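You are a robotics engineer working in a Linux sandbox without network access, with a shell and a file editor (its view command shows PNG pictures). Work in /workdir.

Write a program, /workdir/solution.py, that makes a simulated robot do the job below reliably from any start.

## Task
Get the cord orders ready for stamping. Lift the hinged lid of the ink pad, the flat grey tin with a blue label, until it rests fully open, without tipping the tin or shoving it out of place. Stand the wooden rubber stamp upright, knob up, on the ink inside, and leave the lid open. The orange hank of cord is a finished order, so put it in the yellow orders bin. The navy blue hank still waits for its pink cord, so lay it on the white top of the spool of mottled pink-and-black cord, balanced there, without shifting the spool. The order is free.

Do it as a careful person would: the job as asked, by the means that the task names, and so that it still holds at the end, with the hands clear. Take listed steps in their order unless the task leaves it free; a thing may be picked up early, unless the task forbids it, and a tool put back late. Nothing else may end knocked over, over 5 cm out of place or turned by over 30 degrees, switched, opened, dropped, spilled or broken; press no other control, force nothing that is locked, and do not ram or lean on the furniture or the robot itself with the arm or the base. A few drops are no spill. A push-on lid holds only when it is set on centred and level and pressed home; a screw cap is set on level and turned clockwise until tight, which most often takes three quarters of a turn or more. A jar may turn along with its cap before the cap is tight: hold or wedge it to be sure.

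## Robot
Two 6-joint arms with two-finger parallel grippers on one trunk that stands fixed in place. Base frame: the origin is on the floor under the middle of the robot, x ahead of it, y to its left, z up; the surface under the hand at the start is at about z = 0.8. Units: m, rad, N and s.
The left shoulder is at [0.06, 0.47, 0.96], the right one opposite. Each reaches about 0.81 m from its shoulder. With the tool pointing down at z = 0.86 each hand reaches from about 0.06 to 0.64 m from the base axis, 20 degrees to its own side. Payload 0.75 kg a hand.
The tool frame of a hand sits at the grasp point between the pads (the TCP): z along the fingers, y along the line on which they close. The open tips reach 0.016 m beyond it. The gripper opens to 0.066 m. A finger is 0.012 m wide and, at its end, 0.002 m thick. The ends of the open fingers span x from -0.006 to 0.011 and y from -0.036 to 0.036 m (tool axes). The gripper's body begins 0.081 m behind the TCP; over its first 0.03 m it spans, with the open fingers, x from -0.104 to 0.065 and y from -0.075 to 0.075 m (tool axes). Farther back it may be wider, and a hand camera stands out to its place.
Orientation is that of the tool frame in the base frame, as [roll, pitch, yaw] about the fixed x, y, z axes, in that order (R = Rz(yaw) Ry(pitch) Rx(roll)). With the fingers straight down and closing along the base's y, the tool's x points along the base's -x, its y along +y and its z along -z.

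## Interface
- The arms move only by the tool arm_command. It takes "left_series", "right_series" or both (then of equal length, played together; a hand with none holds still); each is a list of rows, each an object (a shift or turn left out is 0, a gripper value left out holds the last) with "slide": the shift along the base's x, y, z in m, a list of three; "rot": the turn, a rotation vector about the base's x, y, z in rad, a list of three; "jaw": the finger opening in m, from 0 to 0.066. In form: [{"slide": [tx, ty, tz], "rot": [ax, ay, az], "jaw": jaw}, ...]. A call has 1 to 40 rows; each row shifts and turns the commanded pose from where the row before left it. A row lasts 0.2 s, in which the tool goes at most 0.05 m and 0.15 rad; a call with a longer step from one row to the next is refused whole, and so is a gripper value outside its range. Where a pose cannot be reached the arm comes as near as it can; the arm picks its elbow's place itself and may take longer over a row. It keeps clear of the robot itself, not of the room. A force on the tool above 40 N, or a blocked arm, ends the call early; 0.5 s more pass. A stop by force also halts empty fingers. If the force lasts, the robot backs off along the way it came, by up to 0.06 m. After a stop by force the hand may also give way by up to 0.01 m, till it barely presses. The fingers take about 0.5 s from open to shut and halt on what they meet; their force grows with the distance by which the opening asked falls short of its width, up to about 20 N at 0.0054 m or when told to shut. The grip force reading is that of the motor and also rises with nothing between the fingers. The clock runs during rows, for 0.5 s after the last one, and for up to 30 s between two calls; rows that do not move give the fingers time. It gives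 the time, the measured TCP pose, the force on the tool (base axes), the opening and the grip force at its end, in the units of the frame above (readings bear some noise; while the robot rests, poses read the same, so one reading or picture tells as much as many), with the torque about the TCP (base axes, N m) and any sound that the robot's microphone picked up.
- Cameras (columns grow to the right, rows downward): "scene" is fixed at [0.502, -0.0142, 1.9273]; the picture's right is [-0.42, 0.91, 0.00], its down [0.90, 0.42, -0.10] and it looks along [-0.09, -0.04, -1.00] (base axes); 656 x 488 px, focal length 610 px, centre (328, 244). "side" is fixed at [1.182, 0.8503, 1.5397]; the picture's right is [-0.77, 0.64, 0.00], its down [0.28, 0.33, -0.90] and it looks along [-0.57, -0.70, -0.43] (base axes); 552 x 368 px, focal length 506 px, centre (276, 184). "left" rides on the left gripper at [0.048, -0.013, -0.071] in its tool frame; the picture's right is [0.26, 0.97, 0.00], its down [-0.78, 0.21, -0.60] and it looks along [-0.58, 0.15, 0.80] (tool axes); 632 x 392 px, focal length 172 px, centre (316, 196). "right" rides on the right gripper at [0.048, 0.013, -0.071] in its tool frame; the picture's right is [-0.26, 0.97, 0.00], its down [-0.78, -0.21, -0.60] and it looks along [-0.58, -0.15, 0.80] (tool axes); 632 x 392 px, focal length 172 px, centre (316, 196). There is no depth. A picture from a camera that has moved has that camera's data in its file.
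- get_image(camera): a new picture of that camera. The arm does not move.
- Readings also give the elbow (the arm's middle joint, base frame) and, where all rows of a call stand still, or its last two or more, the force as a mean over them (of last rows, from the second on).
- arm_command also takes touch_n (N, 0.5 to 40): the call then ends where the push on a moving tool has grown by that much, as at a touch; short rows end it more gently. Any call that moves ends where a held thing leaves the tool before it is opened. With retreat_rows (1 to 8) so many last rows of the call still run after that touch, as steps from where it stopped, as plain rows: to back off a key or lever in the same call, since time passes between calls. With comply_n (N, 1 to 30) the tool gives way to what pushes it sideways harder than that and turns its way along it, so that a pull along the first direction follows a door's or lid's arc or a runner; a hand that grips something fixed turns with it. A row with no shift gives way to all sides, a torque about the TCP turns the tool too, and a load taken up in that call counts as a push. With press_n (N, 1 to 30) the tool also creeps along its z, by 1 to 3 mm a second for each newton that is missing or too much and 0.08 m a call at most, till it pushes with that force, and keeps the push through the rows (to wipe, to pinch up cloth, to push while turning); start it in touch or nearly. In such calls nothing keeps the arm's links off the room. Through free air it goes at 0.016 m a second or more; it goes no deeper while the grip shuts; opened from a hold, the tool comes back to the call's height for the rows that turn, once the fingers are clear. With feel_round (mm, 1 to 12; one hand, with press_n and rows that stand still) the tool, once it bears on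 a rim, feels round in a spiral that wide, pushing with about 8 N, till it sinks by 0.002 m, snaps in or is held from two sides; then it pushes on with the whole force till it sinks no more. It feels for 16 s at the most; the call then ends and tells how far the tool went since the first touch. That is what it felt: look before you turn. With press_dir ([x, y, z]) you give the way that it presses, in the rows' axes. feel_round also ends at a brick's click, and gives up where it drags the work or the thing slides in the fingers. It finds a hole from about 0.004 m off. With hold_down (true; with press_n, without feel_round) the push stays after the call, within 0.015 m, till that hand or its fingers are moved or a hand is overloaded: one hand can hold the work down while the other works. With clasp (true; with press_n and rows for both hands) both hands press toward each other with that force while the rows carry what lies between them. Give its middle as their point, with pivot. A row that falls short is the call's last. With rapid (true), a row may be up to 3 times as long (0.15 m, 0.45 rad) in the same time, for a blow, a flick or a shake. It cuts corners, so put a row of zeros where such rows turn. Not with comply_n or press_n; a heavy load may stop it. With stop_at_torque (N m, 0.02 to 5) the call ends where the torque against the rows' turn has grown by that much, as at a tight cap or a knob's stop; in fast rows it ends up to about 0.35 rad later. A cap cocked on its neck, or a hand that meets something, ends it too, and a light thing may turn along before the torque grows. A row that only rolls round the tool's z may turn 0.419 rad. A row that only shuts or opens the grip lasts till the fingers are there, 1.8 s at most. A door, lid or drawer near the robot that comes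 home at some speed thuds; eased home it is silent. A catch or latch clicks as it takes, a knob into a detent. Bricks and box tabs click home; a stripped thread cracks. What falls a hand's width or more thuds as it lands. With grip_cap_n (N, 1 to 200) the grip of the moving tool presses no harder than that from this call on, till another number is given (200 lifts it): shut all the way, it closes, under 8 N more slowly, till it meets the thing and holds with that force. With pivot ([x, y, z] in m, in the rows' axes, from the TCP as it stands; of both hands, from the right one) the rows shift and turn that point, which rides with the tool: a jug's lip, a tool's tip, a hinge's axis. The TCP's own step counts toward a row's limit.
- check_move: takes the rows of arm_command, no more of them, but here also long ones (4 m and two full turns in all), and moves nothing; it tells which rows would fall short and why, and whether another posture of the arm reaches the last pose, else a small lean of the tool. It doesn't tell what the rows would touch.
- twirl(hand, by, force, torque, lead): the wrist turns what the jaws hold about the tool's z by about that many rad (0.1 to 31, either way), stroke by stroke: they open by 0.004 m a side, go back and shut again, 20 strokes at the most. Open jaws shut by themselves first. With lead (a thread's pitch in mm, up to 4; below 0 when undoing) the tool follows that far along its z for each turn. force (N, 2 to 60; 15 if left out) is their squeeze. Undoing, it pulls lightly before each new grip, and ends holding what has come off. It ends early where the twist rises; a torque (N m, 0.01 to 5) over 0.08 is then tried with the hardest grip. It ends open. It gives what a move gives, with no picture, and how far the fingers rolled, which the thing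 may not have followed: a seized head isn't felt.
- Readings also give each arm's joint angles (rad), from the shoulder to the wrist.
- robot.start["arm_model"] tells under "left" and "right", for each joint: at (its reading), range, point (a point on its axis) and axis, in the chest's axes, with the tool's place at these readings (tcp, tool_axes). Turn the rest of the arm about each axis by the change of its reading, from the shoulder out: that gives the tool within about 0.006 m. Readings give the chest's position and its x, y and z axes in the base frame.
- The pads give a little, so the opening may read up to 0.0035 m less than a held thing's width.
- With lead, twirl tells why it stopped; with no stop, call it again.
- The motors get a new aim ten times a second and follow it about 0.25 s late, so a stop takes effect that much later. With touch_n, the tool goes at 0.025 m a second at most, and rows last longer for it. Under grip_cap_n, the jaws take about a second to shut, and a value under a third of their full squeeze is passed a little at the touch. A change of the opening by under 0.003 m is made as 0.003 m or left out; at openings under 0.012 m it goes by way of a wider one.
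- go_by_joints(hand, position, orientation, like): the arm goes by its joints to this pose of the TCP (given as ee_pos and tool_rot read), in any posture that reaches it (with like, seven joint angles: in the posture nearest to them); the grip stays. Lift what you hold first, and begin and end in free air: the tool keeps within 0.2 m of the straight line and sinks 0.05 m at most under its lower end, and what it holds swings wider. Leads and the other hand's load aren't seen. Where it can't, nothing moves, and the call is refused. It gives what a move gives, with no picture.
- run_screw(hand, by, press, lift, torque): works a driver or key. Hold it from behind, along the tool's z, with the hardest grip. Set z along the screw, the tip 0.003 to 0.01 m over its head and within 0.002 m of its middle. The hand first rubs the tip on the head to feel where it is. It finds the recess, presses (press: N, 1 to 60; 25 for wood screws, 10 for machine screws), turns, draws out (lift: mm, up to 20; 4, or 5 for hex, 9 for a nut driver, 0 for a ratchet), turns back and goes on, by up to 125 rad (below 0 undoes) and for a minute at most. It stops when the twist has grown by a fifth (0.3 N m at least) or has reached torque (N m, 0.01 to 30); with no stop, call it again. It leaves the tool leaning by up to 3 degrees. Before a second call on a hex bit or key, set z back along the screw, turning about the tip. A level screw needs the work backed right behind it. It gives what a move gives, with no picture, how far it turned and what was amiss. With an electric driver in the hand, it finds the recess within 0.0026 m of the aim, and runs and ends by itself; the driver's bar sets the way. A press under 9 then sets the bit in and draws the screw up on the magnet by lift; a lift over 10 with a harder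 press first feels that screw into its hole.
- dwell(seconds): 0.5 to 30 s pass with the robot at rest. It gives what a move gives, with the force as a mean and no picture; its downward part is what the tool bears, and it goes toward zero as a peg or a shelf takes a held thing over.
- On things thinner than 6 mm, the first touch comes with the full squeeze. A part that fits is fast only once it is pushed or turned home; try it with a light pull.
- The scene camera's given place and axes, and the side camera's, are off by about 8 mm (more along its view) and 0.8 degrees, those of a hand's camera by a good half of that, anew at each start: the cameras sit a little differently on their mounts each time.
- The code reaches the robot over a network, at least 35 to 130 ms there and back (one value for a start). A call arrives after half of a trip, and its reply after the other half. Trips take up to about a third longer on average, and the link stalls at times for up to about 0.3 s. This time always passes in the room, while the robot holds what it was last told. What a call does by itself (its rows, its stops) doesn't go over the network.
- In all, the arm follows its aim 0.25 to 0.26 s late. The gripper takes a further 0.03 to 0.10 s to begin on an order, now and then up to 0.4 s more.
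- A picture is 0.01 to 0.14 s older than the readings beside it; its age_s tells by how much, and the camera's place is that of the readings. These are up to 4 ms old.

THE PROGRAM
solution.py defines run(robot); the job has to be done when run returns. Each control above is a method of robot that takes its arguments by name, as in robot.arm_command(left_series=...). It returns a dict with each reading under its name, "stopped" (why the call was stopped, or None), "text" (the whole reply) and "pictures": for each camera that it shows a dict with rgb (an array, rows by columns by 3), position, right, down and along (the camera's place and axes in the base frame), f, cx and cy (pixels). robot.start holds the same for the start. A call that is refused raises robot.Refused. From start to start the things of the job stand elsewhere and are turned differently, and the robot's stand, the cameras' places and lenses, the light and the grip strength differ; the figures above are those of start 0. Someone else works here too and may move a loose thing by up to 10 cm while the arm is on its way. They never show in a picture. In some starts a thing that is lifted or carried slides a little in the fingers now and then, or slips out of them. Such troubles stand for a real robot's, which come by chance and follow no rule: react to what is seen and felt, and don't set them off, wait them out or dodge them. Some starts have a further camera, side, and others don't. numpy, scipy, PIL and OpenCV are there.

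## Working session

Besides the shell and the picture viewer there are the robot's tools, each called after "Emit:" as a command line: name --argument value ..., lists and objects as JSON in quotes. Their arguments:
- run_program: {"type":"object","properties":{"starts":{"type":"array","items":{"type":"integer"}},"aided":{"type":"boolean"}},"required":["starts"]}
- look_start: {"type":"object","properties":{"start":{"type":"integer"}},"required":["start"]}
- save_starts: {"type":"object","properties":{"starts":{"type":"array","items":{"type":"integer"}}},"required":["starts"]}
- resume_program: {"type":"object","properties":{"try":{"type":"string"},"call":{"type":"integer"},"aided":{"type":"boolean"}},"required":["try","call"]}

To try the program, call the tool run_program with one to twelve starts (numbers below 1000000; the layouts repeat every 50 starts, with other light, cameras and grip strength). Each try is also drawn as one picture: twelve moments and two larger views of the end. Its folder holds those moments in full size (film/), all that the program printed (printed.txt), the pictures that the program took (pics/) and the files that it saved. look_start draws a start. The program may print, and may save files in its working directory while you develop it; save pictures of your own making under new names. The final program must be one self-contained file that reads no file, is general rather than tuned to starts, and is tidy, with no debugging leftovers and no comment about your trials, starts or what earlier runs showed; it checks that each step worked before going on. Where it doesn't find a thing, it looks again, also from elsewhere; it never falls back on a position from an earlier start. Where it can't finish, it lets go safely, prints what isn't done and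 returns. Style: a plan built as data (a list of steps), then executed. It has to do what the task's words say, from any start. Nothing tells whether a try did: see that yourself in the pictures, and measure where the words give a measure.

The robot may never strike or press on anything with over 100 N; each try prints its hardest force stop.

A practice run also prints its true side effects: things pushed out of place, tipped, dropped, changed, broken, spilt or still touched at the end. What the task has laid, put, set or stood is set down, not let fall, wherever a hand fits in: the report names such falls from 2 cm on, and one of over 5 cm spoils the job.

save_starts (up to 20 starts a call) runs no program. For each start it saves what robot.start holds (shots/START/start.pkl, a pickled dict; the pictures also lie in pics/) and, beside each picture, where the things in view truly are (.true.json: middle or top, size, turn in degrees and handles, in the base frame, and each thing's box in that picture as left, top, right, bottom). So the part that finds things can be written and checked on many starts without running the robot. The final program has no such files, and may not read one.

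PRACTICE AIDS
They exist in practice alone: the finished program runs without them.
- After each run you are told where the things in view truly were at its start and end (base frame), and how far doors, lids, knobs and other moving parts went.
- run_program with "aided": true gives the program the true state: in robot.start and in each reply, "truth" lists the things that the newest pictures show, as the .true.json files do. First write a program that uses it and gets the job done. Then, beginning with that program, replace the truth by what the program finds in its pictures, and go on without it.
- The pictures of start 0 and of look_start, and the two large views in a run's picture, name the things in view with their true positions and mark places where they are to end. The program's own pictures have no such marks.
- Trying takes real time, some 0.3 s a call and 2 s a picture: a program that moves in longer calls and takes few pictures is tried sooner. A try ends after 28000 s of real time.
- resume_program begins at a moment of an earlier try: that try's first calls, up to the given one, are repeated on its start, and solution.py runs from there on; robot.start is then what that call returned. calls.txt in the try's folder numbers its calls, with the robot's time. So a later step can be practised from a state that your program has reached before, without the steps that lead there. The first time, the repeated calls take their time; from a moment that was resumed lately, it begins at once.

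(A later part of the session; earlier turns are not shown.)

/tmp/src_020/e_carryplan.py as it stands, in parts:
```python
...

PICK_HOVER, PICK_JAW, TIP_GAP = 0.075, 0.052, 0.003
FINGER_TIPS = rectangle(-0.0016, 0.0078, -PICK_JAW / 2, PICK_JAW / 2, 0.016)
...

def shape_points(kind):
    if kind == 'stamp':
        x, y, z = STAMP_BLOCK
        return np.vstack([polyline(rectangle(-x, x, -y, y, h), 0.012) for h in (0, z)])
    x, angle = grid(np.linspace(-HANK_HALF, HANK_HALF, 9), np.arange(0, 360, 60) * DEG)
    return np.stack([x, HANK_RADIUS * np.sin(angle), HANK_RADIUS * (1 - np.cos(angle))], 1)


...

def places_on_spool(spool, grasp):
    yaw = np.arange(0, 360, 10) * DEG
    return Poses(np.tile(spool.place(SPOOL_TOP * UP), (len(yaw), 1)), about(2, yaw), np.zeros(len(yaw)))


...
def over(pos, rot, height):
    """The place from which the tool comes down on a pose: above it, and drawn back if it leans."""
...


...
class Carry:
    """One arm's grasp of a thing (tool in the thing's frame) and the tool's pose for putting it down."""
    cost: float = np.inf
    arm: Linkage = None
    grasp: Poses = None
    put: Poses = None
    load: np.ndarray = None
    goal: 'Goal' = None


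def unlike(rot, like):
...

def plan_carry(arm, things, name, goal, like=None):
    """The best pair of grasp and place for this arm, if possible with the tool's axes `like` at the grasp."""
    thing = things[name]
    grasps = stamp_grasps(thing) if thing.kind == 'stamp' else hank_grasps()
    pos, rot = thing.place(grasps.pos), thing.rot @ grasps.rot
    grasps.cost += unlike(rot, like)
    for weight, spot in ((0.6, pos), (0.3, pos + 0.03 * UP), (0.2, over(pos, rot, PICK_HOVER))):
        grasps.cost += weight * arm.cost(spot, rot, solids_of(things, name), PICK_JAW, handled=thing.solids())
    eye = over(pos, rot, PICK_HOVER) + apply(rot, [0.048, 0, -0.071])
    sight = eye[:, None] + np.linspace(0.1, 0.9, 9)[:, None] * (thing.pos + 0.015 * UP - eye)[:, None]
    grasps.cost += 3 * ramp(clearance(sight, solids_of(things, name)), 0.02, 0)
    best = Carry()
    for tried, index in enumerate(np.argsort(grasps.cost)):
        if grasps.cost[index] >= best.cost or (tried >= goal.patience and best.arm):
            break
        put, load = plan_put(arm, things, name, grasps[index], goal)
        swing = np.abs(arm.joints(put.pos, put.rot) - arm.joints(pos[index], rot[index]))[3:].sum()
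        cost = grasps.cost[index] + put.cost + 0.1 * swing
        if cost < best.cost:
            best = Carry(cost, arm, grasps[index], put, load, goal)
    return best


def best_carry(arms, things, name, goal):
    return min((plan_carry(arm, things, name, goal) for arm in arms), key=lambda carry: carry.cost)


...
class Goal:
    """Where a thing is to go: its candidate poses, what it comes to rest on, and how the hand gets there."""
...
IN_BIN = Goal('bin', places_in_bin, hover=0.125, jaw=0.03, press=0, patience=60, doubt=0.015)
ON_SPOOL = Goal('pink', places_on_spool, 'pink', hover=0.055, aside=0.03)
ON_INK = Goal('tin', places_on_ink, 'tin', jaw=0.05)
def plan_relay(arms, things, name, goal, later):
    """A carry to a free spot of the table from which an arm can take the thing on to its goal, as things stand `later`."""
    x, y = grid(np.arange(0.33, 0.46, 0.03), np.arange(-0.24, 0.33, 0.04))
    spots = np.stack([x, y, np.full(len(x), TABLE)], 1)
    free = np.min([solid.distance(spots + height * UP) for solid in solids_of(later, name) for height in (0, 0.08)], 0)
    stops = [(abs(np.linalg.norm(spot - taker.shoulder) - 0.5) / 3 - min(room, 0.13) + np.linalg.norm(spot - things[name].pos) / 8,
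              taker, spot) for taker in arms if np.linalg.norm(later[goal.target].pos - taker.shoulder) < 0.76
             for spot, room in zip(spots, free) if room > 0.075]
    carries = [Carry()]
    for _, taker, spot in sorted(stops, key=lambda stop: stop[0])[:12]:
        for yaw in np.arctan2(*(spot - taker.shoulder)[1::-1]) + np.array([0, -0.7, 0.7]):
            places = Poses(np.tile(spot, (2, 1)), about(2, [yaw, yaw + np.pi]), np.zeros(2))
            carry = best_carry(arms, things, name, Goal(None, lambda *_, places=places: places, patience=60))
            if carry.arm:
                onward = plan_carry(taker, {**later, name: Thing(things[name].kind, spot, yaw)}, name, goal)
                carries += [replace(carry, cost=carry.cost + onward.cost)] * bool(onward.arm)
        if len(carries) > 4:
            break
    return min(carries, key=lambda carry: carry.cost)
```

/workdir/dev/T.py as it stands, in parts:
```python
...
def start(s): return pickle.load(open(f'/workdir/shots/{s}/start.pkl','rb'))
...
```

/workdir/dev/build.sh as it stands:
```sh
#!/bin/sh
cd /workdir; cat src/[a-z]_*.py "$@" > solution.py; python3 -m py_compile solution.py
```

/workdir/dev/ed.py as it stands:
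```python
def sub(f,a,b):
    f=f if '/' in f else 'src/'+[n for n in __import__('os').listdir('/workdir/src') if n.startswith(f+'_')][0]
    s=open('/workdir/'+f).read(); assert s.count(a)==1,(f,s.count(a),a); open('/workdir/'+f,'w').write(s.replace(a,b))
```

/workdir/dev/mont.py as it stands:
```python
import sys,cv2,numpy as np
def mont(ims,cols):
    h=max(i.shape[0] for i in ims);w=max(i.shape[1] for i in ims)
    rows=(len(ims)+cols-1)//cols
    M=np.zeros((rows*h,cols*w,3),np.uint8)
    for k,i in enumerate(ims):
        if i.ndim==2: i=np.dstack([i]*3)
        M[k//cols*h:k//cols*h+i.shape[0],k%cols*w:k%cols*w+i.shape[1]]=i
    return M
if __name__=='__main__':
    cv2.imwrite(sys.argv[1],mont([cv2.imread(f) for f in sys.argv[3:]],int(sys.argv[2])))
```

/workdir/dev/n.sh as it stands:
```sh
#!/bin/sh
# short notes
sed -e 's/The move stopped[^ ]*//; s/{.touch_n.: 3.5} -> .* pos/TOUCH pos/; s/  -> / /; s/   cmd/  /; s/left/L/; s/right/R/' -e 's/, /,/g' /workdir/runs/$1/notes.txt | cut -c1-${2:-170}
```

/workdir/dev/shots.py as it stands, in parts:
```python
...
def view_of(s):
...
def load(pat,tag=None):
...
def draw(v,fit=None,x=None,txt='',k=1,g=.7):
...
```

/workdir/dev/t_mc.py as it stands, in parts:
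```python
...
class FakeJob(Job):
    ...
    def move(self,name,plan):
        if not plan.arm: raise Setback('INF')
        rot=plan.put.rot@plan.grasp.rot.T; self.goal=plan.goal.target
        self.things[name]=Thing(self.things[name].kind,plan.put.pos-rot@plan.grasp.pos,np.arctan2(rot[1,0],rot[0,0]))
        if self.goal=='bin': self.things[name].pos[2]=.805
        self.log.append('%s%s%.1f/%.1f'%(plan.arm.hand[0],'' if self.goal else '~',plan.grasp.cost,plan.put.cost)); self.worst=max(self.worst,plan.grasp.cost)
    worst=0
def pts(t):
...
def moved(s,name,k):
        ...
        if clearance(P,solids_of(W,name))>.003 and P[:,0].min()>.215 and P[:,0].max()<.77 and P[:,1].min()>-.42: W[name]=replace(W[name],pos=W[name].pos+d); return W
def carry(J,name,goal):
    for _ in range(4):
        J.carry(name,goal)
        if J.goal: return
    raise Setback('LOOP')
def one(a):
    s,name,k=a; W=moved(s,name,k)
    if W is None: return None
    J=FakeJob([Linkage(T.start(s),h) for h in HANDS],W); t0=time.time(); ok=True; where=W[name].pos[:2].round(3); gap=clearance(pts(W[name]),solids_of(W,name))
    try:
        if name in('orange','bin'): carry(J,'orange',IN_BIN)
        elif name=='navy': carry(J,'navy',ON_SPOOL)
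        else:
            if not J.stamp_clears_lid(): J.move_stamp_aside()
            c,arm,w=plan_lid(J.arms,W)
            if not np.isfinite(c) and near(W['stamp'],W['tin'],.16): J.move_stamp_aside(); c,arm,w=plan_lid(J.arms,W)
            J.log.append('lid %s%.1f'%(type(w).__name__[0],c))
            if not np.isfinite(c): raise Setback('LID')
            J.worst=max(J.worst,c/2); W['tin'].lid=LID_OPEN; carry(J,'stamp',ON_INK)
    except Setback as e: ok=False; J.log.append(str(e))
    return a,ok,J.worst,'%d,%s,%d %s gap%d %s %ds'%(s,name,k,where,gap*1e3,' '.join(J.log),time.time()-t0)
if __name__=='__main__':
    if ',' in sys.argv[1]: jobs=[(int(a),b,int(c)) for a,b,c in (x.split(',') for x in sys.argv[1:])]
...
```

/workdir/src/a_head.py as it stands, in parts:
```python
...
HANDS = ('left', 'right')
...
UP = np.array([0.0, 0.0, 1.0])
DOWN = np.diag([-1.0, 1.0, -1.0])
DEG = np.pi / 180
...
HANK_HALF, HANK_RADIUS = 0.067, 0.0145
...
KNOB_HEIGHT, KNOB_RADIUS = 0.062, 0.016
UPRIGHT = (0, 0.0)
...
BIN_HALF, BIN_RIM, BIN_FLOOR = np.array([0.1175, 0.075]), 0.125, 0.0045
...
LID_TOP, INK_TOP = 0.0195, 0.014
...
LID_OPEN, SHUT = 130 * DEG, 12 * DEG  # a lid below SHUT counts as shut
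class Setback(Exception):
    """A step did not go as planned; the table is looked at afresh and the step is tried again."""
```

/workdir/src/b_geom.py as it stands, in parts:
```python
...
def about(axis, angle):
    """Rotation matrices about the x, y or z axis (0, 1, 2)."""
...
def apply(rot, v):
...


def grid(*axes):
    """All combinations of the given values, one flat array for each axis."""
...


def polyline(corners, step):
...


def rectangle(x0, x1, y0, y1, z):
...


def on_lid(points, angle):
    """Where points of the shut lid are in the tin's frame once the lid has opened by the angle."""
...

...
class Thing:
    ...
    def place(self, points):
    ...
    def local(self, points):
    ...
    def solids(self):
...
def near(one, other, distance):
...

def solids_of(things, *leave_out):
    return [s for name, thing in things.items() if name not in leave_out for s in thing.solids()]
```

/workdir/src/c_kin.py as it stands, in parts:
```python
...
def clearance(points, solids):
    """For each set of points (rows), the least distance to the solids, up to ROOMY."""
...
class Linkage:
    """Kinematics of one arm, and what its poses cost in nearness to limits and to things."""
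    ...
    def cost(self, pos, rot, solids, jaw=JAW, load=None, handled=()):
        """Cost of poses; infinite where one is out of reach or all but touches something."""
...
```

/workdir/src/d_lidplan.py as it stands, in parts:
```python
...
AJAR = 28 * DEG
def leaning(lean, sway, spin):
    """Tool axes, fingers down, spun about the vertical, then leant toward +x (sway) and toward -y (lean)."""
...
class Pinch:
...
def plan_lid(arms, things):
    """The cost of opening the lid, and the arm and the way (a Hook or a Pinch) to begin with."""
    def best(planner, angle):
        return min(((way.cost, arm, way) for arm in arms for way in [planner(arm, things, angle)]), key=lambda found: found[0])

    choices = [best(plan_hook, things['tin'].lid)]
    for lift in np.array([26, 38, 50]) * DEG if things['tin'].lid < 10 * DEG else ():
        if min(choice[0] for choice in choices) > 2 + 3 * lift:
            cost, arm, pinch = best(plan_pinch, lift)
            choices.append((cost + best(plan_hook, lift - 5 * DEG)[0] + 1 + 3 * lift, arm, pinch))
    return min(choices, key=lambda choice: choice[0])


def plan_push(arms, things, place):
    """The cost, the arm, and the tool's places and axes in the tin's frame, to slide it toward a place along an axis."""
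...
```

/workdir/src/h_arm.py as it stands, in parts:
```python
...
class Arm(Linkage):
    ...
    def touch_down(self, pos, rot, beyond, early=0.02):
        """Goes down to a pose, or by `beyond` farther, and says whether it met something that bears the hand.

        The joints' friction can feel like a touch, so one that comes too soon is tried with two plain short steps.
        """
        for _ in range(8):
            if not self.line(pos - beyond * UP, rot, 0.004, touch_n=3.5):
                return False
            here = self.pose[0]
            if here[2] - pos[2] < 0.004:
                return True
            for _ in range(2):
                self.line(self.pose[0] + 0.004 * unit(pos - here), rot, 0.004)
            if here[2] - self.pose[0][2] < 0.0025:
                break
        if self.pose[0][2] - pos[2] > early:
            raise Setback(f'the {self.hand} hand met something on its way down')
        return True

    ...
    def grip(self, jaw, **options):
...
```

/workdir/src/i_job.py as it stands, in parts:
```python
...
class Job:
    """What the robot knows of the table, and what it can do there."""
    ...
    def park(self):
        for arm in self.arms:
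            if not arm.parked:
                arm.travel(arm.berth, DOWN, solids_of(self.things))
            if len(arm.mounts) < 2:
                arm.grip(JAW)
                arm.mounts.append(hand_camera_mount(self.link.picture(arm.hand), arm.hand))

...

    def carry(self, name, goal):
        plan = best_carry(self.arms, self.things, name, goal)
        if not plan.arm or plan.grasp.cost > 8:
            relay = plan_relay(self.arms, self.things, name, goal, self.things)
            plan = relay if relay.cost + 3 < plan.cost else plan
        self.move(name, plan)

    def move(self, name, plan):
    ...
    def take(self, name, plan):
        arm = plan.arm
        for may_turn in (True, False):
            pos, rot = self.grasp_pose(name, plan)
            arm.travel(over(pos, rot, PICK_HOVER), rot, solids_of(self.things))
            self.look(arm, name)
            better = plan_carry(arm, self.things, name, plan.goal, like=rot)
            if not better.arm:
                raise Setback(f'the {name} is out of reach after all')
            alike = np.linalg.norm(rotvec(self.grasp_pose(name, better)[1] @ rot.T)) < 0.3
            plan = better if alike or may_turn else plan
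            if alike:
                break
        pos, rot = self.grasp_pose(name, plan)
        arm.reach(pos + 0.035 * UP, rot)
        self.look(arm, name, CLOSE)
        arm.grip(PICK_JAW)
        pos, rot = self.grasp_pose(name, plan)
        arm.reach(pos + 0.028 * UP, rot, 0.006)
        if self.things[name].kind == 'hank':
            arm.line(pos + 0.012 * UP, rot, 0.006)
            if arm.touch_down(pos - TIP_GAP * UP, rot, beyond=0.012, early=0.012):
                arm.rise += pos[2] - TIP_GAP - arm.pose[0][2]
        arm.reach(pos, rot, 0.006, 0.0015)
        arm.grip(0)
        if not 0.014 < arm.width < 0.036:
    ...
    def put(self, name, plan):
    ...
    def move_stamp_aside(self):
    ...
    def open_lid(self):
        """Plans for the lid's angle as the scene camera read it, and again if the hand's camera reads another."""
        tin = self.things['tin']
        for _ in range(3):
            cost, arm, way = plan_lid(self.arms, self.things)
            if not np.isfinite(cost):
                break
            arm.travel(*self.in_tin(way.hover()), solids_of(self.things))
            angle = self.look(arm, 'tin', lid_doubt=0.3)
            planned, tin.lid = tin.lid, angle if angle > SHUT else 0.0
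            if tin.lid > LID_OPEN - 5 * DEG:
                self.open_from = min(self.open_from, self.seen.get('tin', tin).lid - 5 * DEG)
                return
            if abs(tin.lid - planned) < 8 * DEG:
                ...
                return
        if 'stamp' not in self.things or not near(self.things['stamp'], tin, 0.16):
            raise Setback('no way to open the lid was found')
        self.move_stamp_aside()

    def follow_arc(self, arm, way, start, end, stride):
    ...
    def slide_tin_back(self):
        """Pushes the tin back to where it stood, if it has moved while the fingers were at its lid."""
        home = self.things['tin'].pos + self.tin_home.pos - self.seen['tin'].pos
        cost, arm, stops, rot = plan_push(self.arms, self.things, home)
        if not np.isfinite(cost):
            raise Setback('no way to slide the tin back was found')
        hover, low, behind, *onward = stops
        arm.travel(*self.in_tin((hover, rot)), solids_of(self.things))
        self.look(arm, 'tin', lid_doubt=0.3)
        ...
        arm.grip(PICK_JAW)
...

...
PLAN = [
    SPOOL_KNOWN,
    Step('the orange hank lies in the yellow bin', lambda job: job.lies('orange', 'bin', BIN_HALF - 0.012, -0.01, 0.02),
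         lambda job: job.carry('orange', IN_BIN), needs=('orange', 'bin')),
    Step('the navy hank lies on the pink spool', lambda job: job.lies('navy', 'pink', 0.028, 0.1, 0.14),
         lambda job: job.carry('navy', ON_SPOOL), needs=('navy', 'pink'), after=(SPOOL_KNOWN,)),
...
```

```bash
cd /workdir; export OMP_NUM_THREADS=1 OPENBLAS_NUM_THREADS=1; python3 - <<'E'
import sys; sys.path.insert(0,'dev')
from ed import sub
s=open('src/e_carryplan.py').read()
a=s.index('PICK_HOVER, PICK_JAW'); b=s.index('def shape_points')
s=s[:a]+'''PICK_HOVER, PICK_JAW, NARROW_JAW, TIP_GAP = 0.075, 0.052, 0.037, 0.003


@dataclass
class Poses:
    """Candidate poses, each with a cost of its own."""
    pos: np.ndarray
    rot: np.ndarray
    cost: np.ndarray

    def __getitem__(self, index):
        return Poses(self.pos[index], self.rot[index], self.cost[index])


def finger_tips(rot, jaw):
    return rectangle(-0.0016, 0.0078, -jaw / 2, jaw / 2, 0.016) @ np.swapaxes(rot, 1, 2)


def hank_grasps(jaw):
    """Tool poses in a hank's frame, the tips just off the table: astride its middle or, with a narrow jaw, anywhere."""
    sides, shifts = (range(-20, 21, 10), range(-16, 17, 16)) if jaw == PICK_JAW else (range(-30, 31, 10), range(-48, 49, 16))
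    spin, tilt, side, shift = grid([0, np.pi], np.arange(-50, 51, 10) * DEG, np.array(sides) * DEG, np.array(shifts) / 1000)
    rot = leaning(side, tilt, spin)
    height = TIP_GAP - finger_tips(rot, jaw)[..., 2].min(1)
    middle = apply(rot, [0.002, 0, 0]) + height[:, None] * UP
    touch = middle + rot[..., 2] * ((HANK_RADIUS - middle[:, 2]) / rot[:, 2, 2])[:, None]
    pos = np.stack([shift - touch[:, 0], -touch[:, 1], height], 1)
    return Poses(pos, rot, 1.2 * tilt ** 2 + (side / (10 * DEG)) ** 2 + 35 * np.abs(shift))


def stamp_grasps(stamp, jaw):
    """Tool poses in the stamp's frame: round the thickest part of its knob, with the very tips if it has fallen over."""
    upright = stamp.fall == UPRIGHT
    spin, tilt, side = grid(np.arange(0, 360, 15) * DEG, np.arange(*((-50, 31) if upright else (-70, 71)), 10) * DEG,
                            np.array([0] if jaw == PICK_JAW else [0, -15, 15]) * DEG)
    rot = about(2, spin) @ about(1, tilt) @ about(0, side) @ DOWN
    pos = KNOB_HEIGHT * UP - apply(rot, [0.002, 0, -0.004 if upright else 0.005])
    spare = (pos[:, None] + finger_tips(rot, jaw) - KNOB_HEIGHT * UP) @ stamp.rot[2] + KNOB_RADIUS
    return Poses(pos, rot, np.where(upright | (spare.min(1) > 0.002), 2 * tilt ** 2 + 6 * np.abs(side), np.inf))


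'''+s[b:]
open('src/e_carryplan.py','w').write(s)
sub('e','''    goal: 'Goal' = None
''','''    goal: 'Goal' = None
    jaw: float = PICK_JAW
''')
sub('e','''def plan_carry(arm, things, name, goal, like=None):''','''def plan_carry(arm, things, name, goal, jaw=PICK_JAW, like=None):''')
sub('e','''stamp_grasps(thing) if thing.kind == 'stamp' else hank_grasps()''','''stamp_grasps(thing, jaw) if thing.kind == 'stamp' else hank_grasps(jaw)''')
sub('e','''solids_of(things, name), PICK_JAW, handled''','''solids_of(things, name), jaw, handled''')
sub('e','''(tried >= goal.patience and best.arm)''','''tried >= goal.patience * (1 if best.arm else 3)''')
sub('e','''put, load, goal)
''','''put, load, goal, jaw)
''')
sub('e','''    return min((plan_carry(arm, things, name, goal) for arm in arms), key=lambda carry: carry.cost)
''','''    """Where the thing lies too close to another for an easy grasp, one with a narrow jaw is weighed as well."""
    carries = [plan_carry(arm, things, name, goal) for arm in arms]
    if not any(carry.arm and carry.grasp.cost < 5 for carry in carries):
        narrow = (plan_carry(arm, things, name, goal, NARROW_JAW) for arm in arms)
        carries += [replace(carry, cost=carry.cost + 2) for carry in narrow]
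    return min(carries, key=lambda carry: carry.cost)
''')
sub('e','''def places_on_spool''','''def places_over_bin(bin_, grasp):
    """Poses from which a hank sinks into a bin that is too far off for the hand to dip into it."""
    yaw, x, y, z, roll, pitch = grid(np.arange(0, 360, 15) * DEG, [0, -0.036, 0.036], [0, -0.03, 0.03], np.arange(0.045, 0.14, 0.015),
                                     np.array([0, -25, 25]) * DEG, np.array([0, -15, 15]) * DEG)
    pos, rot = np.stack([x, y, z], 1), about(2, yaw) @ about(1, pitch) @ about(0, roll)
    inside = (np.abs(pos[:, None] + shape_points('hank') @ np.swapaxes(rot, 1, 2))[..., :2] < BIN_HALF - 0.012).all((1, 2))
    return Poses(bin_.place(pos), bin_.rot @ rot, 120 * z + np.abs(roll) + 4 * np.abs(pitch))[inside]


def places_on_spool''')
sub('e','''ON_SPOOL = ''','''OVER_BIN = replace(IN_BIN, places=places_over_bin, hover=0.09, jaw=0.04)
ON_SPOOL = ''')
sub('e','''        if len(carries) > 4:
            break
''','''        if len(carries) > 4:
            break
''')
sub('i','''    def carry(self, name, goal):
        plan = best_carry(self.arms, self.things, name, goal)
        if not plan.arm or plan.grasp.cost > 8:
            relay = plan_relay(self.arms, self.things, name, goal, self.things)
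            plan = relay if relay.cost + 3 < plan.cost else plan
        self.move(name, plan)
''','''    def carry(self, name, *goals):
        """Takes a thing to the first of the goals that can be reached, if need be by way of a free spot of the table."""
        for goal in goals:
            plan = best_carry(self.arms, self.things, name, goal)
            if not plan.arm or plan.grasp.cost > 8:
                relay = plan_relay(self.arms, self.things, name, goal, self.things)
                plan = relay if relay.cost + 3 < plan.cost else plan
            if plan.arm:
                break
        self.move(name, plan)
''')
sub('i','''plan.goal, like=rot)''','''plan.goal, plan.jaw, like=rot)''')
sub('i','''        arm.grip(PICK_JAW)
        pos, rot = self.grasp_pose''','''        arm.grip(plan.jaw)
        pos, rot = self.grasp_pose''')
sub('i',"job.carry('orange', IN_BIN)","job.carry('orange', IN_BIN, OVER_BIN)")
s=open('src/e_carryplan.py').read()
a=s.index('    carries = [Carry()]')
s=s[:a]+'''    carries, dead_ends = [Carry()], 0
    for _, taker, spot in sorted(stops, key=lambda stop: stop[0])[:12]:
        for yaw in np.arctan2(*(spot - taker.shoulder)[1::-1]) + np.array([0, -0.7, 0.7]):
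            places = Poses(np.tile(spot, (2, 1)), about(2, [yaw, yaw + np.pi]), np.zeros(2))
            carry = best_carry(arms, things, name, Goal(None, lambda *_, places=places: places, patience=60))
            if carry.arm:
                onward = plan_carry(taker, {**later, name: Thing(things[name].kind, spot, yaw)}, name, goal)
                carries += [replace(carry, cost=carry.cost + onward.cost)] * bool(onward.arm)
                dead_ends += not onward.arm
        if len(carries) > 4 or dead_ends > 8:
            break
    return min(carries, key=lambda carry: carry.cost)


'''
open('src/e_carryplan.py','w').write(s)
sub('dev/t_mc.py',"def carry(J,name,goal):","def carry(J,name,*goal):")
sub('dev/t_mc.py',"J.carry(name,goal)","J.carry(name,*goal)")
sub('dev/t_mc.py',"carry(J,'orange',IN_BIN)","carry(J,'orange',IN_BIN,OVER_BIN)")
sub('dev/t_mc.py',"plan.grasp.cost,plan.put.cost));","plan.grasp.cost,plan.put.cost)+(' narrow %s'%plan.grasp.pos if plan.jaw<.05 else '')+(' z%.3f'%(plan.put.pos-rot@plan.grasp.pos)[2]));")
E
time python3 dev/t_mc.py 13,orange,2 13,orange,3 21,orange,1 26,orange,3 9,bin,2 14,bin,1 17,bin,3 33,bin,0 33,bin,2 33,bin,3 14,stamp,2
```

```text
 13,orange,2 [ 0.338 -0.056] gap6 r2.5/3.0 narrow [-0.052  0.     0.019] z0.822 5s
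 13,orange,3 [ 0.373 -0.048] gap10 r4.2/5.3 narrow [ 0.032 -0.002  0.023] z0.825 3s
 21,orange,1 [ 0.519 -0.008] gap9 r9.9/8.3 z0.834 21s
 26,orange,3 [ 0.444 -0.322] gap23 r3.6/4.3 narrow [0.049 0.    0.021] z0.823 1s
 9,bin,2 [ 0.652 -0.169] gap30 r0.7/12.6 z0.890 92s
 14,bin,1 [ 0.55  -0.247] gap8 r7.5/5.4 narrow [ 0.05  -0.004  0.026] z0.829 2s
 17,bin,3 [ 0.581 -0.115] gap26 r4.7/5.8 narrow [-0.055  0.001  0.019] z0.829 3s
 33,bin,0 [ 0.621 -0.081] gap16 r5.5/14.3 z0.905 88s
 33,bin,2 [ 0.675 -0.181] gap30 r1.0/14.4 z0.905 80s
 33,bin,3 [ 0.666 -0.118] gap30 r1.4/14.7 z0.905 78s
 14,stamp,2 [0.522 0.169] gap11 lid H0.1 l4.3/3.1 narrow [0.001 0.004 0.061] z0.814 0s
bin 6 of 6
orange 4 of 4
stamp 1 of 1
real	3m18.744s
user	5m56.448s
sys	0m18.556s
```

```bash
cd /workdir; cat > dev/x_over.py <<'E'


_carry=Job.carry
def carry(self,name,*goals):
    far=self.things['bin'].pos[1]>-.15 and abs(np.cos(self.things['bin'].yaw))<.5
    _carry(self,name,*(goals[1:] if far else goals))
Job.carry=carry
del PLAN[2:]
E
sh dev/build.sh dev/x_log.py dev/x_over.py
```

```text
(no output)
```

Emit:
run_program --starts '[110,33]' --aided true

```text
start 110: the program ran to its end; ended at 101 s after 47 calls; force stops 0; side effects: none; picture: runs/029_start110/film.png
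truly, at the start (base frame, m): ink pad's lid middle [0.454, 0.1, 0.818], turned to -0.0 degrees (shut 0.0, open 130.0); rubber stamp middle [0.401, 0.192, 0.839], turned -2.0 degrees; ink pad middle [0.449, 0.098, 0.808], turned 105.0 degrees; orange hank of cord middle [0.434, -0.018, 0.815], turned 20.0 degrees; order bin middle [0.631, -0.173, 0.862], turned -99.0 degrees; navy blue hank of cord middle [0.371, 0.365, 0.815], turned -44.0 degrees; pink camouflage cord spool middle [0.6, 0.06, 0.859], turned -34.0 degrees; white cord spool middle [0.647, 0.266, 0.856], turned -90.0 degrees
truly, at the end (base frame, m): ink pad's lid middle [0.454, 0.1, 0.818], turned to -0.0 degrees (shut 0.0, open 130.0); rubber stamp middle [0.401, 0.192, 0.839], turned -2.0 degrees; ink pad middle [0.449, 0.098, 0.808], turned 105.0 degrees; orange hank of cord middle [0.588, -0.171, 0.819], turned -9.0 degrees; order bin middle [0.632, -0.173, 0.863], turned -99.0 degrees; navy blue hank of cord middle [0.371, 0.365, 0.815], turned -44.0 degrees; pink camouflage cord spool middle [0.6, 0.06, 0.859], turned -34.0 degrees
truly, parts that move: ink pad's lid turns from 0 (shut) to 130 (open) degrees: -0 at the start, -0 to -0 on the way, -0 at the end; scale's ON key slides from 0 (shut) to 4 (open) mm: -0 at the start, -0 to -0 on the way, -0 at the end; scale's ZERO key slides from 0 (shut) to 4 (open) mm: -0 at the start, -0 to -0 on the way, -0 at the end; scale pan slides from -2 (shut) to 8 (open) mm: -0 at the start, -0 to -0 on the way, -0 at the end; scale's gram and metre key slides from 0 (shut) to 4 (open) mm: -0 at the start, -0 to -0 on the way, -0 at the end
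All done.

start 33: the program ran to its end; ended at 95 s after 50 calls; force stops 0; side effects: none; picture: runs/029_start33/film.png
truly, at the start (base frame, m): ink pad's lid middle [0.319, 0.056, 0.818], turned to -0.0 degrees (shut 0.0, open 130.0); rubber stamp middle [0.37, 0.209, 0.839], turned 61.0 degrees; ink pad middle [0.319, 0.061, 0.808], turned -2.0 degrees; orange hank of cord middle [0.472, 0.051, 0.815], turned -93.0 degrees; order bin middle [0.61, -0.139, 0.862], turned 9.0 degrees; navy blue hank of cord middle [0.479, 0.404, 0.815], turned 85.0 degrees; pink camouflage cord spool middle [0.581, 0.099, 0.859], turned -58.0 degrees; white cord spool middle [0.597, 0.266, 0.856], turned -90.0 degrees
truly, at the end (base frame, m): ink pad's lid middle [0.319, 0.056, 0.818], turned to -0.0 degrees (shut 0.0, open 130.0); rubber stamp middle [0.37, 0.209, 0.839], turned 61.0 degrees; ink pad middle [0.319, 0.061, 0.808], turned -2.0 degrees; orange hank of cord middle [0.638, -0.141, 0.819], turned -97.0 degrees; order bin middle [0.61, -0.139, 0.863], turned 9.0 degrees; navy blue hank of cord middle [0.479, 0.404, 0.815], turned 85.0 degrees; pink camouflage cord spool middle [0.581, 0.099, 0.859], turned -58.0 degrees; scale's gram and metre key middle [0.563, -0.441, 0.838], slid to -0.0 (shut 0.0, open 0.004); scale's ZERO key middle [0.563, -0.413, 0.838], slid to -0.0 (shut 0.0, open 0.004); scale's ON key middle [0.563, -0.385, 0.838], slid to -0.0 (shut 0.0, open 0.004)
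truly, parts that move: ink pad's lid turns from 0 (shut) to 130 (open) degrees: -0 at the start, -0 to -0 on the way, -0 at the end; scale's gram and metre key slides from 0 (shut) to 4 (open) mm: -0 at the start, -0 to -0 on the way, -0 at the end; scale's ZERO key slides from 0 (shut) to 4 (open) mm: -0 at the start, -0 to -0 on the way, -0 at the end; scale's ON key slides from 0 (shut) to 4 (open) mm: -0 at the start, -0 to -0 on the way, -0 at the end; scale pan slides from -2 (shut) to 8 (open) mm: -0 at the start, -0 to -0 on the way, -0 at the end
All done.
```

```bash
cd /workdir; sh dev/n.sh 029_start33 150 | tail -6; sed -n 1,28p runs/028_start110/calls.txt | tr '\n' ';'; cat > dev/x_res.py <<'E'


_init=Job.__init__
def init(self,robot):
    for h in HANDS:
        robot.start['pictures'][h]=robot.get_image(camera=h)['pictures'][h]
    print('arm_model' in robot.start)
    _init(self,robot)
Job.__init__=init
PLAN[:]=PLAN[1:2]
E
sh dev/build.sh dev/x_log.py dev/x_res.py
```

```text
  look#7 r bin [-1  0  0] [0 0 1 0] q0.87 n308 w0.0198
  held#8 w0.0198
   R -1 TOUCH pos [0.6307,-0.1453,0.9173] w 0.0198 F [-9.3,-5.0,-4.8] 
   R -1 TOUCH pos [0.6325,-0.1469,0.9046] w 0.0198 F [-2.7,-2.5,-1.0] 
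   R 0.04  pos [0.632,-0.1461,0.9047] w 0.0397 F [-3.7,-0.7,-0.3] 
survey#9 t94 ti(319,61,808)-2-6 st(370,209,839)-3-6 or(638,-141,819)-5-5 na(479,404,815)-1-10 bi(610,-139,863)-6-9 pi(581,99,859)-3-7 lid 0/-0.0 S2
1 5.4 s arm_command;2 6.2 s arm_command;3 6.4 s get_image;4 13.2 s arm_command;5 14.1 s arm_command;6 14.2 s get_image;7 14.4 s get_image;8 26.3 s arm_command;9 26.4 s get_image;10 32.5 s arm_command;11 32.7 s get_image;12 50.7 s arm_command;13 50.9 s get_image;14 54.4 s arm_command;15 54.6 s get_image;16 55.6 s arm_command;17 57.4 s arm_command;18 58.7 s arm_command;19 59.5 s arm_command;20 66.8 s arm_command;21 67.0 s get_image;22 75.7 s arm_command;23 76.6 s arm_command;24 76.7 s get_image;25 85.6 s arm_command;26 86.5 s arm_command;27 86.6 s get_image;28 95.5 s arm_command;
```

Emit:
resume_program --try "028_start110" --call 20

```text
start 110: the program ran to its end; ended at 130 s after 40 calls; force stops 0; side effects: none; picture: runs/030_start110/film.png
truly, at the start (base frame, m): ink pad's lid middle [0.454, 0.1, 0.818], turned to -0.0 degrees (shut 0.0, open 130.0); rubber stamp middle [0.401, 0.192, 0.839], turned -2.0 degrees; ink pad middle [0.449, 0.098, 0.808], turned 105.0 degrees; orange hank of cord middle [0.434, -0.018, 0.815], turned 20.0 degrees; order bin middle [0.631, -0.173, 0.862], turned -99.0 degrees; navy blue hank of cord middle [0.371, 0.365, 0.815], turned -44.0 degrees; pink camouflage cord spool middle [0.6, 0.06, 0.859], turned -34.0 degrees; white cord spool middle [0.647, 0.266, 0.856], turned -90.0 degrees
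truly, at the end (base frame, m): ink pad's lid middle [0.454, 0.1, 0.818], turned to -0.0 degrees (shut 0.0, open 130.0); rubber stamp middle [0.401, 0.192, 0.839], turned -2.0 degrees; ink pad middle [0.449, 0.098, 0.808], turned 105.0 degrees; orange hank of cord middle [0.604, -0.157, 0.819], turned -6.0 degrees; order bin middle [0.631, -0.173, 0.863], turned -99.0 degrees; navy blue hank of cord middle [0.371, 0.365, 0.815], turned -44.0 degrees; pink camouflage cord spool middle [0.6, 0.06, 0.859], turned -34.0 degrees
truly, parts that move: ink pad's lid turns from 0 (shut) to 130 (open) degrees: -0 at the start, -0 to -0 on the way, -0 at the end; scale's ON key slides from 0 (shut) to 4 (open) mm: -0 at the start, -0 to -0 on the way, -0 at the end; scale's ZERO key slides from 0 (shut) to 4 (open) mm: -0 at the start, -0 to -0 on the way, -0 at the end; scale pan slides from -2 (shut) to 8 (open) mm: -0 at the start, -0 to -0 on the way, -0 at the end; scale's gram and metre key slides from 0 (shut) to 4 (open) mm: -0 at the start, -0 to -0 on the way, -0 at the end
True
All done.
```

```bash
cd /workdir; export OMP_NUM_THREADS=1 OPENBLAS_NUM_THREADS=1; sh dev/n.sh 030_start110 150; python3 - <<'E'
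exec(open('/workdir/dev/shots.py').read())
S=list(load('030_start110'))
ims=[draw(view_of(s),txt=s['id']+s['tag']) for s in S if s['tag']!='scene']
while len(ims)%2: ims.append(ims[0]*0)
cv2.imwrite('/tmp/v.png',cv2.resize(np.vstack([np.hstack(ims[i:i+2]) for i in range(0,len(ims),2)]),None,fx=.75,fy=.75,interpolation=cv2.INTER_AREA))
E
```

```text
survey#0 t69 ti(450,97,800) st(401,190,800) or(473,23,800) na(370,362,800) bi(632,-174,800) pink? lid 0/None S1
== the orange hank lies in the yellow bin
  look#1 r orange [0 3 3] [ 0  2 -4  0] q0.76 n252 w0.0661
  look#2 r orange [ 1 -1  3] [ 0  2 -4  0] q0.63 n304 w0.0661
   R 0.037  pos [0.4276,-0.0006,0.8544] w 0.0371 F [-10.0,-13.7,3.5] 
   R -1 TOUCH pos [0.4245,0.0015,0.8196] w 0.0371 F [-2.4,-4.0,-0.4] 
   R 0  pos [0.4279,0.0024,0.8243] w 0.0226 F [0.1,1.3,-2.7] 
  held#3 w0.0226
  held#4 w0.0212
  look#5 r bin [0 1 2] [ 2  2 -4  0] q0.77 n448 w0.0212
  held#6 w0.0212
   R -1 TOUCH pos [0.5665,-0.1602,0.8799] w 0.0212 F [-3.1,-1.4,-2.9] 
   R -1 TOUCH pos [0.5703,-0.1582,0.8729] w 0.0212 F [-18.2,-11.0,-3.6] 
   R -1 TOUCH pos [0.5693,-0.1577,0.8661] w 0.0212 F [8.7,4.0,2.5] 
   R 0.031  pos [0.5701,-0.1581,0.8657] w 0.0313 F [23.1,13.0,6.6] 
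survey#7 t129 ti(450,97,800) st(401,190,800) or(605,-158,800) na(370,362,800) bi(632,-173,800) pink? lid 0/None S1
```

View /tmp/v.png

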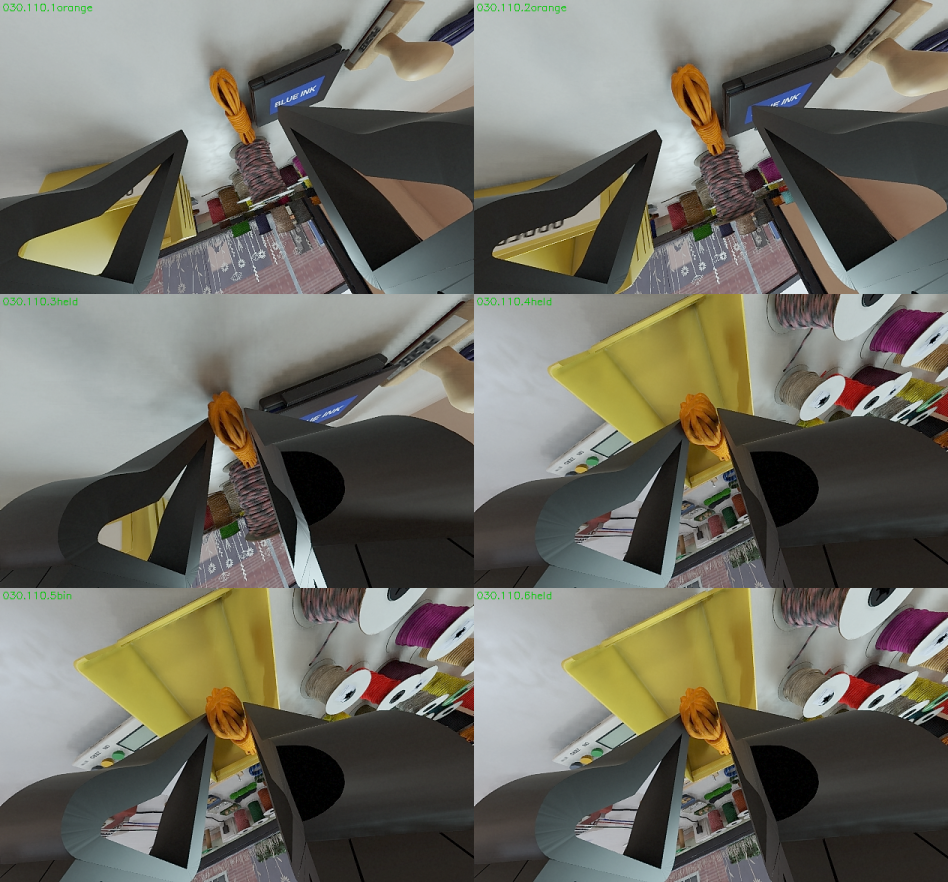

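```bash
cd /workdir; export OMP_NUM_THREADS=1 OPENBLAS_NUM_THREADS=1; python3 - <<'E'
import sys; sys.path.insert(0,'dev')
from ed import sub
sub('d','''    choices = [best(plan_hook, things['tin'].lid)]
''','''    rim = polyline(rectangle(-0.055, 0.055, -0.038, 0.036, LID_TOP), 0.01)
    swept = things['tin'].place(np.vstack([on_lid(rim, angle) for angle in np.linspace(AJAR, LID_OPEN, 8)]))
    if clearance(swept, solids_of(things, 'tin', 'stamp')) < -0.002:
        return np.inf, None, None
    choices = [best(plan_hook, things['tin'].lid)]
''')
s=open('src/d_lidplan.py').read().rstrip('\n')+'''


def plan_room(arms, things):
    """For a tin too close to something to be opened: the nearest place, well within 5 cm, at which it can be."""
    tin = things['tin']
    for length in (0.022, 0.03, 0.038):
        choices = []
        for place in tin.place(length * about(2, np.arange(4) * np.pi / 2)[..., 0]):
            cost = plan_push(arms, things, place)[0]
            if np.isfinite(cost):
                choices.append((cost + plan_lid(arms, {**without(things, 'stamp'), 'tin': replace(tin, pos=place)})[0], place))
        cost, place = min(choices, key=lambda choice: choice[0], default=(np.inf, None))
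        if np.isfinite(cost):
            return place
    raise Setback('no way to open the lid was found')


'''
open('src/d_lidplan.py','w').write(s)
sub('b','''def solids_of(things, *leave_out):
    return [s for name, thing in things.items() if name not in leave_out for s in thing.solids()]
''','''def without(things, *names):
    return {name: thing for name, thing in things.items() if name not in names}


def solids_of(things, *leave_out):
    return [solid for thing in without(things, *leave_out).values() for solid in thing.solids()]
''')
sub('i','''        for _ in range(3):
            cost, arm, way = plan_lid(self.arms, self.things)
            if not np.isfinite(cost):
                break
''','''        for _ in range(3):
            cost, arm, way = plan_lid(self.arms, self.things)
            if not np.isfinite(cost):
                self.make_room()
                return
''')
sub('i','''        if 'stamp' not in self.things or not near(self.things['stamp'], tin, 0.16):
            raise Setback('no way to open the lid was found')
        self.move_stamp_aside()
''','''        raise Setback("the lid's angle could not be read")

    def make_room(self):
        for arm in self.arms:
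            if not arm.parked:
                raise Setback('the lid is out of reach after all')
        if np.isfinite(plan_lid(self.arms, without(self.things, 'stamp'))[0]):
            self.move_stamp_aside()
        else:
            self.slide_tin(plan_room(self.arms, self.things))
''')
sub('i','''        for arm in self.arms:
            if not arm.parked:
                raise Setback('the lid is out of reach after all')
''','')
sub('i','''        home = self.things['tin'].pos + self.tin_home.pos - self.seen['tin'].pos
        cost, arm, stops, rot = plan_push(self.arms, self.things, home)
        if not np.isfinite(cost):
            raise Setback('no way to slide the tin back was found')
''','''        self.slide_tin(self.things['tin'].pos + self.tin_home.pos - self.seen['tin'].pos)

    def slide_tin(self, place):
        cost, arm, stops, rot = plan_push(self.arms, self.things, place)
        if not np.isfinite(cost):
            raise Setback('no way to slide the tin was found')
''')
sub('dev/t_mc.py',"""            if not np.isfinite(c) and near(W['stamp'],W['tin'],.16): J.move_stamp_aside(); c,arm,w=plan_lid(J.arms,W)
""","""            for _ in range(2):
                if not np.isfinite(c): J.log.append('[tin yaw %d spool at %s]'%(W['tin'].yaw/DEG,W['tin'].local(W['pink'].pos)[:2])); J.make_room(); c,arm,w=plan_lid(J.arms,W)
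""")
sub('dev/t_mc.py',"    worst=0","""    worst=0
    def slide_tin(self,place): self.log.append('slide%s'%self.things['tin'].local(place)[:2]); self.things['tin'].pos=place""")
E
time python3 dev/t_mc.py 6,tin,0 10,tin,1 10,tin,2 26,tin,2 30,tin,0 32,tin,0; python3 dev/t_plan.py | tr '\n' ';'
```

```text
FAIL 6,tin,0 [0.486 0.045] gap11 [tin yaw 76 spool at [ 0.005 -0.108]] no way to open the lid was found 2s
FAIL 10,tin,1 [0.499 0.142] gap8 l~0.0/0.0 z0.800 [tin yaw 105 spool at [-0.105 -0.076]] no way to open the lid was found 12s
FAIL 10,tin,2 [0.495 0.05 ] gap8 [tin yaw 105 spool at [-0.017 -0.104]] no way to open the lid was found 2s
FAIL 26,tin,2 [ 0.509 -0.099] gap10 [tin yaw 5 spool at [0.115 0.026]] no way to open the lid was found 2s
FAIL 30,tin,0 [ 0.508 -0.067] gap4 [tin yaw -81 spool at [0.011 0.092]] no way to open the lid was found 0s
FAIL 32,tin,0 [ 0.503 -0.07 ] gap21 [tin yaw 179 spool at [-0.062 -0.146]] no way to open the lid was found 0s
tin 0 of 6
0: r6.8 l1.9 lid l0.5 l0.1 5s;1: r9.1 l3.0 lid l0.0 l0.0 5s;2: r6.3 l0.6 lid l3.1 P38(0.0) l0.0 9s;3: r7.7 l2.0 lid l0.0 l0.1 5s;4: r5.9 l3.5 lid l1.5 l0.3 9s;5: r7.3 l1.9 lid r0.8 l0.7 5s;6: r9.1 l1.7 lid l5.0 P50(0.6) l1.6 9s;7: r8.7 l1.1 lid r0.0 l0.1 5s;8: r13.1 l1.6 lid l2.9 l0.1 6s;9: r9.9 l2.3 lid l0.0 l0.1 8s;10: r10.6 l2.1 lid l4.6 l0.2 7s;11: r6.4 l1.8 lid l0.0 l0.1 7s;12: r10.4 l0.9 lid r0.0 l0.2 4s;13: r5.8 l1.0 lid r0.0 l0.1 7s;14: r7.4 l0.8 lid r0.1 l0.5 3s;15: r7.2 l1.8 lid r1.3 l0.7 4s;16: r5.9 l2.0 lid l3.4 l0.3 8s;17: r9.8 l2.0 lid l0.9 l0.1 4s;18: r7.8 l1.0 lid l1.0 l0.3 3s;19: r6.7 l3.8 lid l0.8 l0.2 4s;20: r7.5 l5.0 lid l0.7 l0.4 4s;21: r8.5 l0.9 lid r1.6 l0.4 2s;22: r5.8 l1.0 lid r1.2 l0.2 10s;23: r8.6 l0.4 lid l4.0 P38(0.5) l0.2 7s;24: r5.9 r1.9 lid r0.4 l0.4 5s;25: r6.9 l2.9 lid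 l3.0 r0.8 4s;26: r13.1 INF(relay 1.7) lid r1.3 l5.5 5s;27: r6.1 l0.7 lid r9.8 P50(4.3) l1.0 5s;28: r5.9 l0.9 lid l2.3 l0.1 10s;29: r6.0 l2.2 lid l0.3 l0.2 6s;30: r5.8 INF(relay 4.7) lid r1.5 r0.4 8s;31: r7.1 l1.0 lid r0.0 l0.2 5s;32: r6.7 l0.8 lid l0.9 l0.7 3s;33: r22.8 l0.7 lid r0.4 l0.1 3s;34: r7.2 l1.4 lid r0.5 l1.0 3s;
real	0m12.613s
user	0m20.421s
sys	0m0.156s
```

```bash
cd /workdir; export OMP_NUM_THREADS=1 OPENBLAS_NUM_THREADS=1; cat > /tmp/p.py <<'E'
exec(open('/workdir/dev/t_mc.py').read().split("if __name__")[0])
def f(a):
    s,name,k=a; W=moved(s,name,k); A=[Linkage(T.start(s),h) for h in HANDS]; W.pop('stamp'); tin=W['tin']; o='%s\n'%(a,)
    for L in (.02,.038):
        o+='  L%.3f '%L
        for ang in range(0,360,45):
            p=tin.place(L*about(2,ang*DEG)[:,0]); V={**W,'tin':replace(tin,pos=p)}
            o+=' %d:%s'%(ang,'X' if clearance(pts(V['tin']),solids_of(V,'tin'))<0 else '%.0f'%plan_lid(A,V)[0]+('/%.0f'%plan_push(A,W,p)[0] if ang%90==0 else ''))
        o+='\n'
    return o
print(*Pool(2).map(f,[(6,'tin',0),(10,'tin',1),(10,'tin',2),(26,'tin',2),(30,'tin',0),(32,'tin',0)]),sep='')
E
python3 /tmp/p.py
```

```text
(6, 'tin', 0)
  L0.020  0:inf/1 45:12 90:8/inf 135:9 180:inf/inf 225:X 270:X 315:X
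  L0.038  0:inf/2 45:6 90:5/inf 135:6 180:inf/inf 225:X 270:X 315:X
(10, 'tin', 1)
  L0.020  0:6/inf 45:6 90:6/inf 135:6 180:X 225:X 270:inf/0 315:inf
  L0.038  0:4/inf 45:4 90:2/inf 135:5 180:X 225:X 270:inf/0 315:7
(10, 'tin', 2)
  L0.020  0:inf/inf 45:9 90:9/inf 135:11 180:inf/1 225:X 270:X 315:X
  L0.038  0:inf/inf 45:5 90:5/inf 135:6 180:inf/2 225:X 270:X 315:X
(26, 'tin', 2)
  L0.020  0:X 45:X 90:7/inf 135:6 180:7/inf 225:inf 270:inf/inf 315:X
  L0.038  0:X 45:X 90:7/inf 135:5 180:6/inf 225:9 270:inf/inf 315:X
(30, 'tin', 0)
  L0.020  0:inf/inf 45:X 90:X 135:X 180:inf/inf 225:inf 270:inf/inf 315:inf
  L0.038  0:inf/inf 45:X 90:X 135:X 180:inf/inf 225:inf 270:inf/inf 315:inf
(32, 'tin', 0)
  L0.020  0:inf/inf 45:inf 90:inf/inf 135:inf 180:inf/0 225:inf 270:inf/inf 315:inf
  L0.038  0:inf/inf 45:X 90:X 135:X 180:inf/1 225:21 270:12/inf 315:6
```

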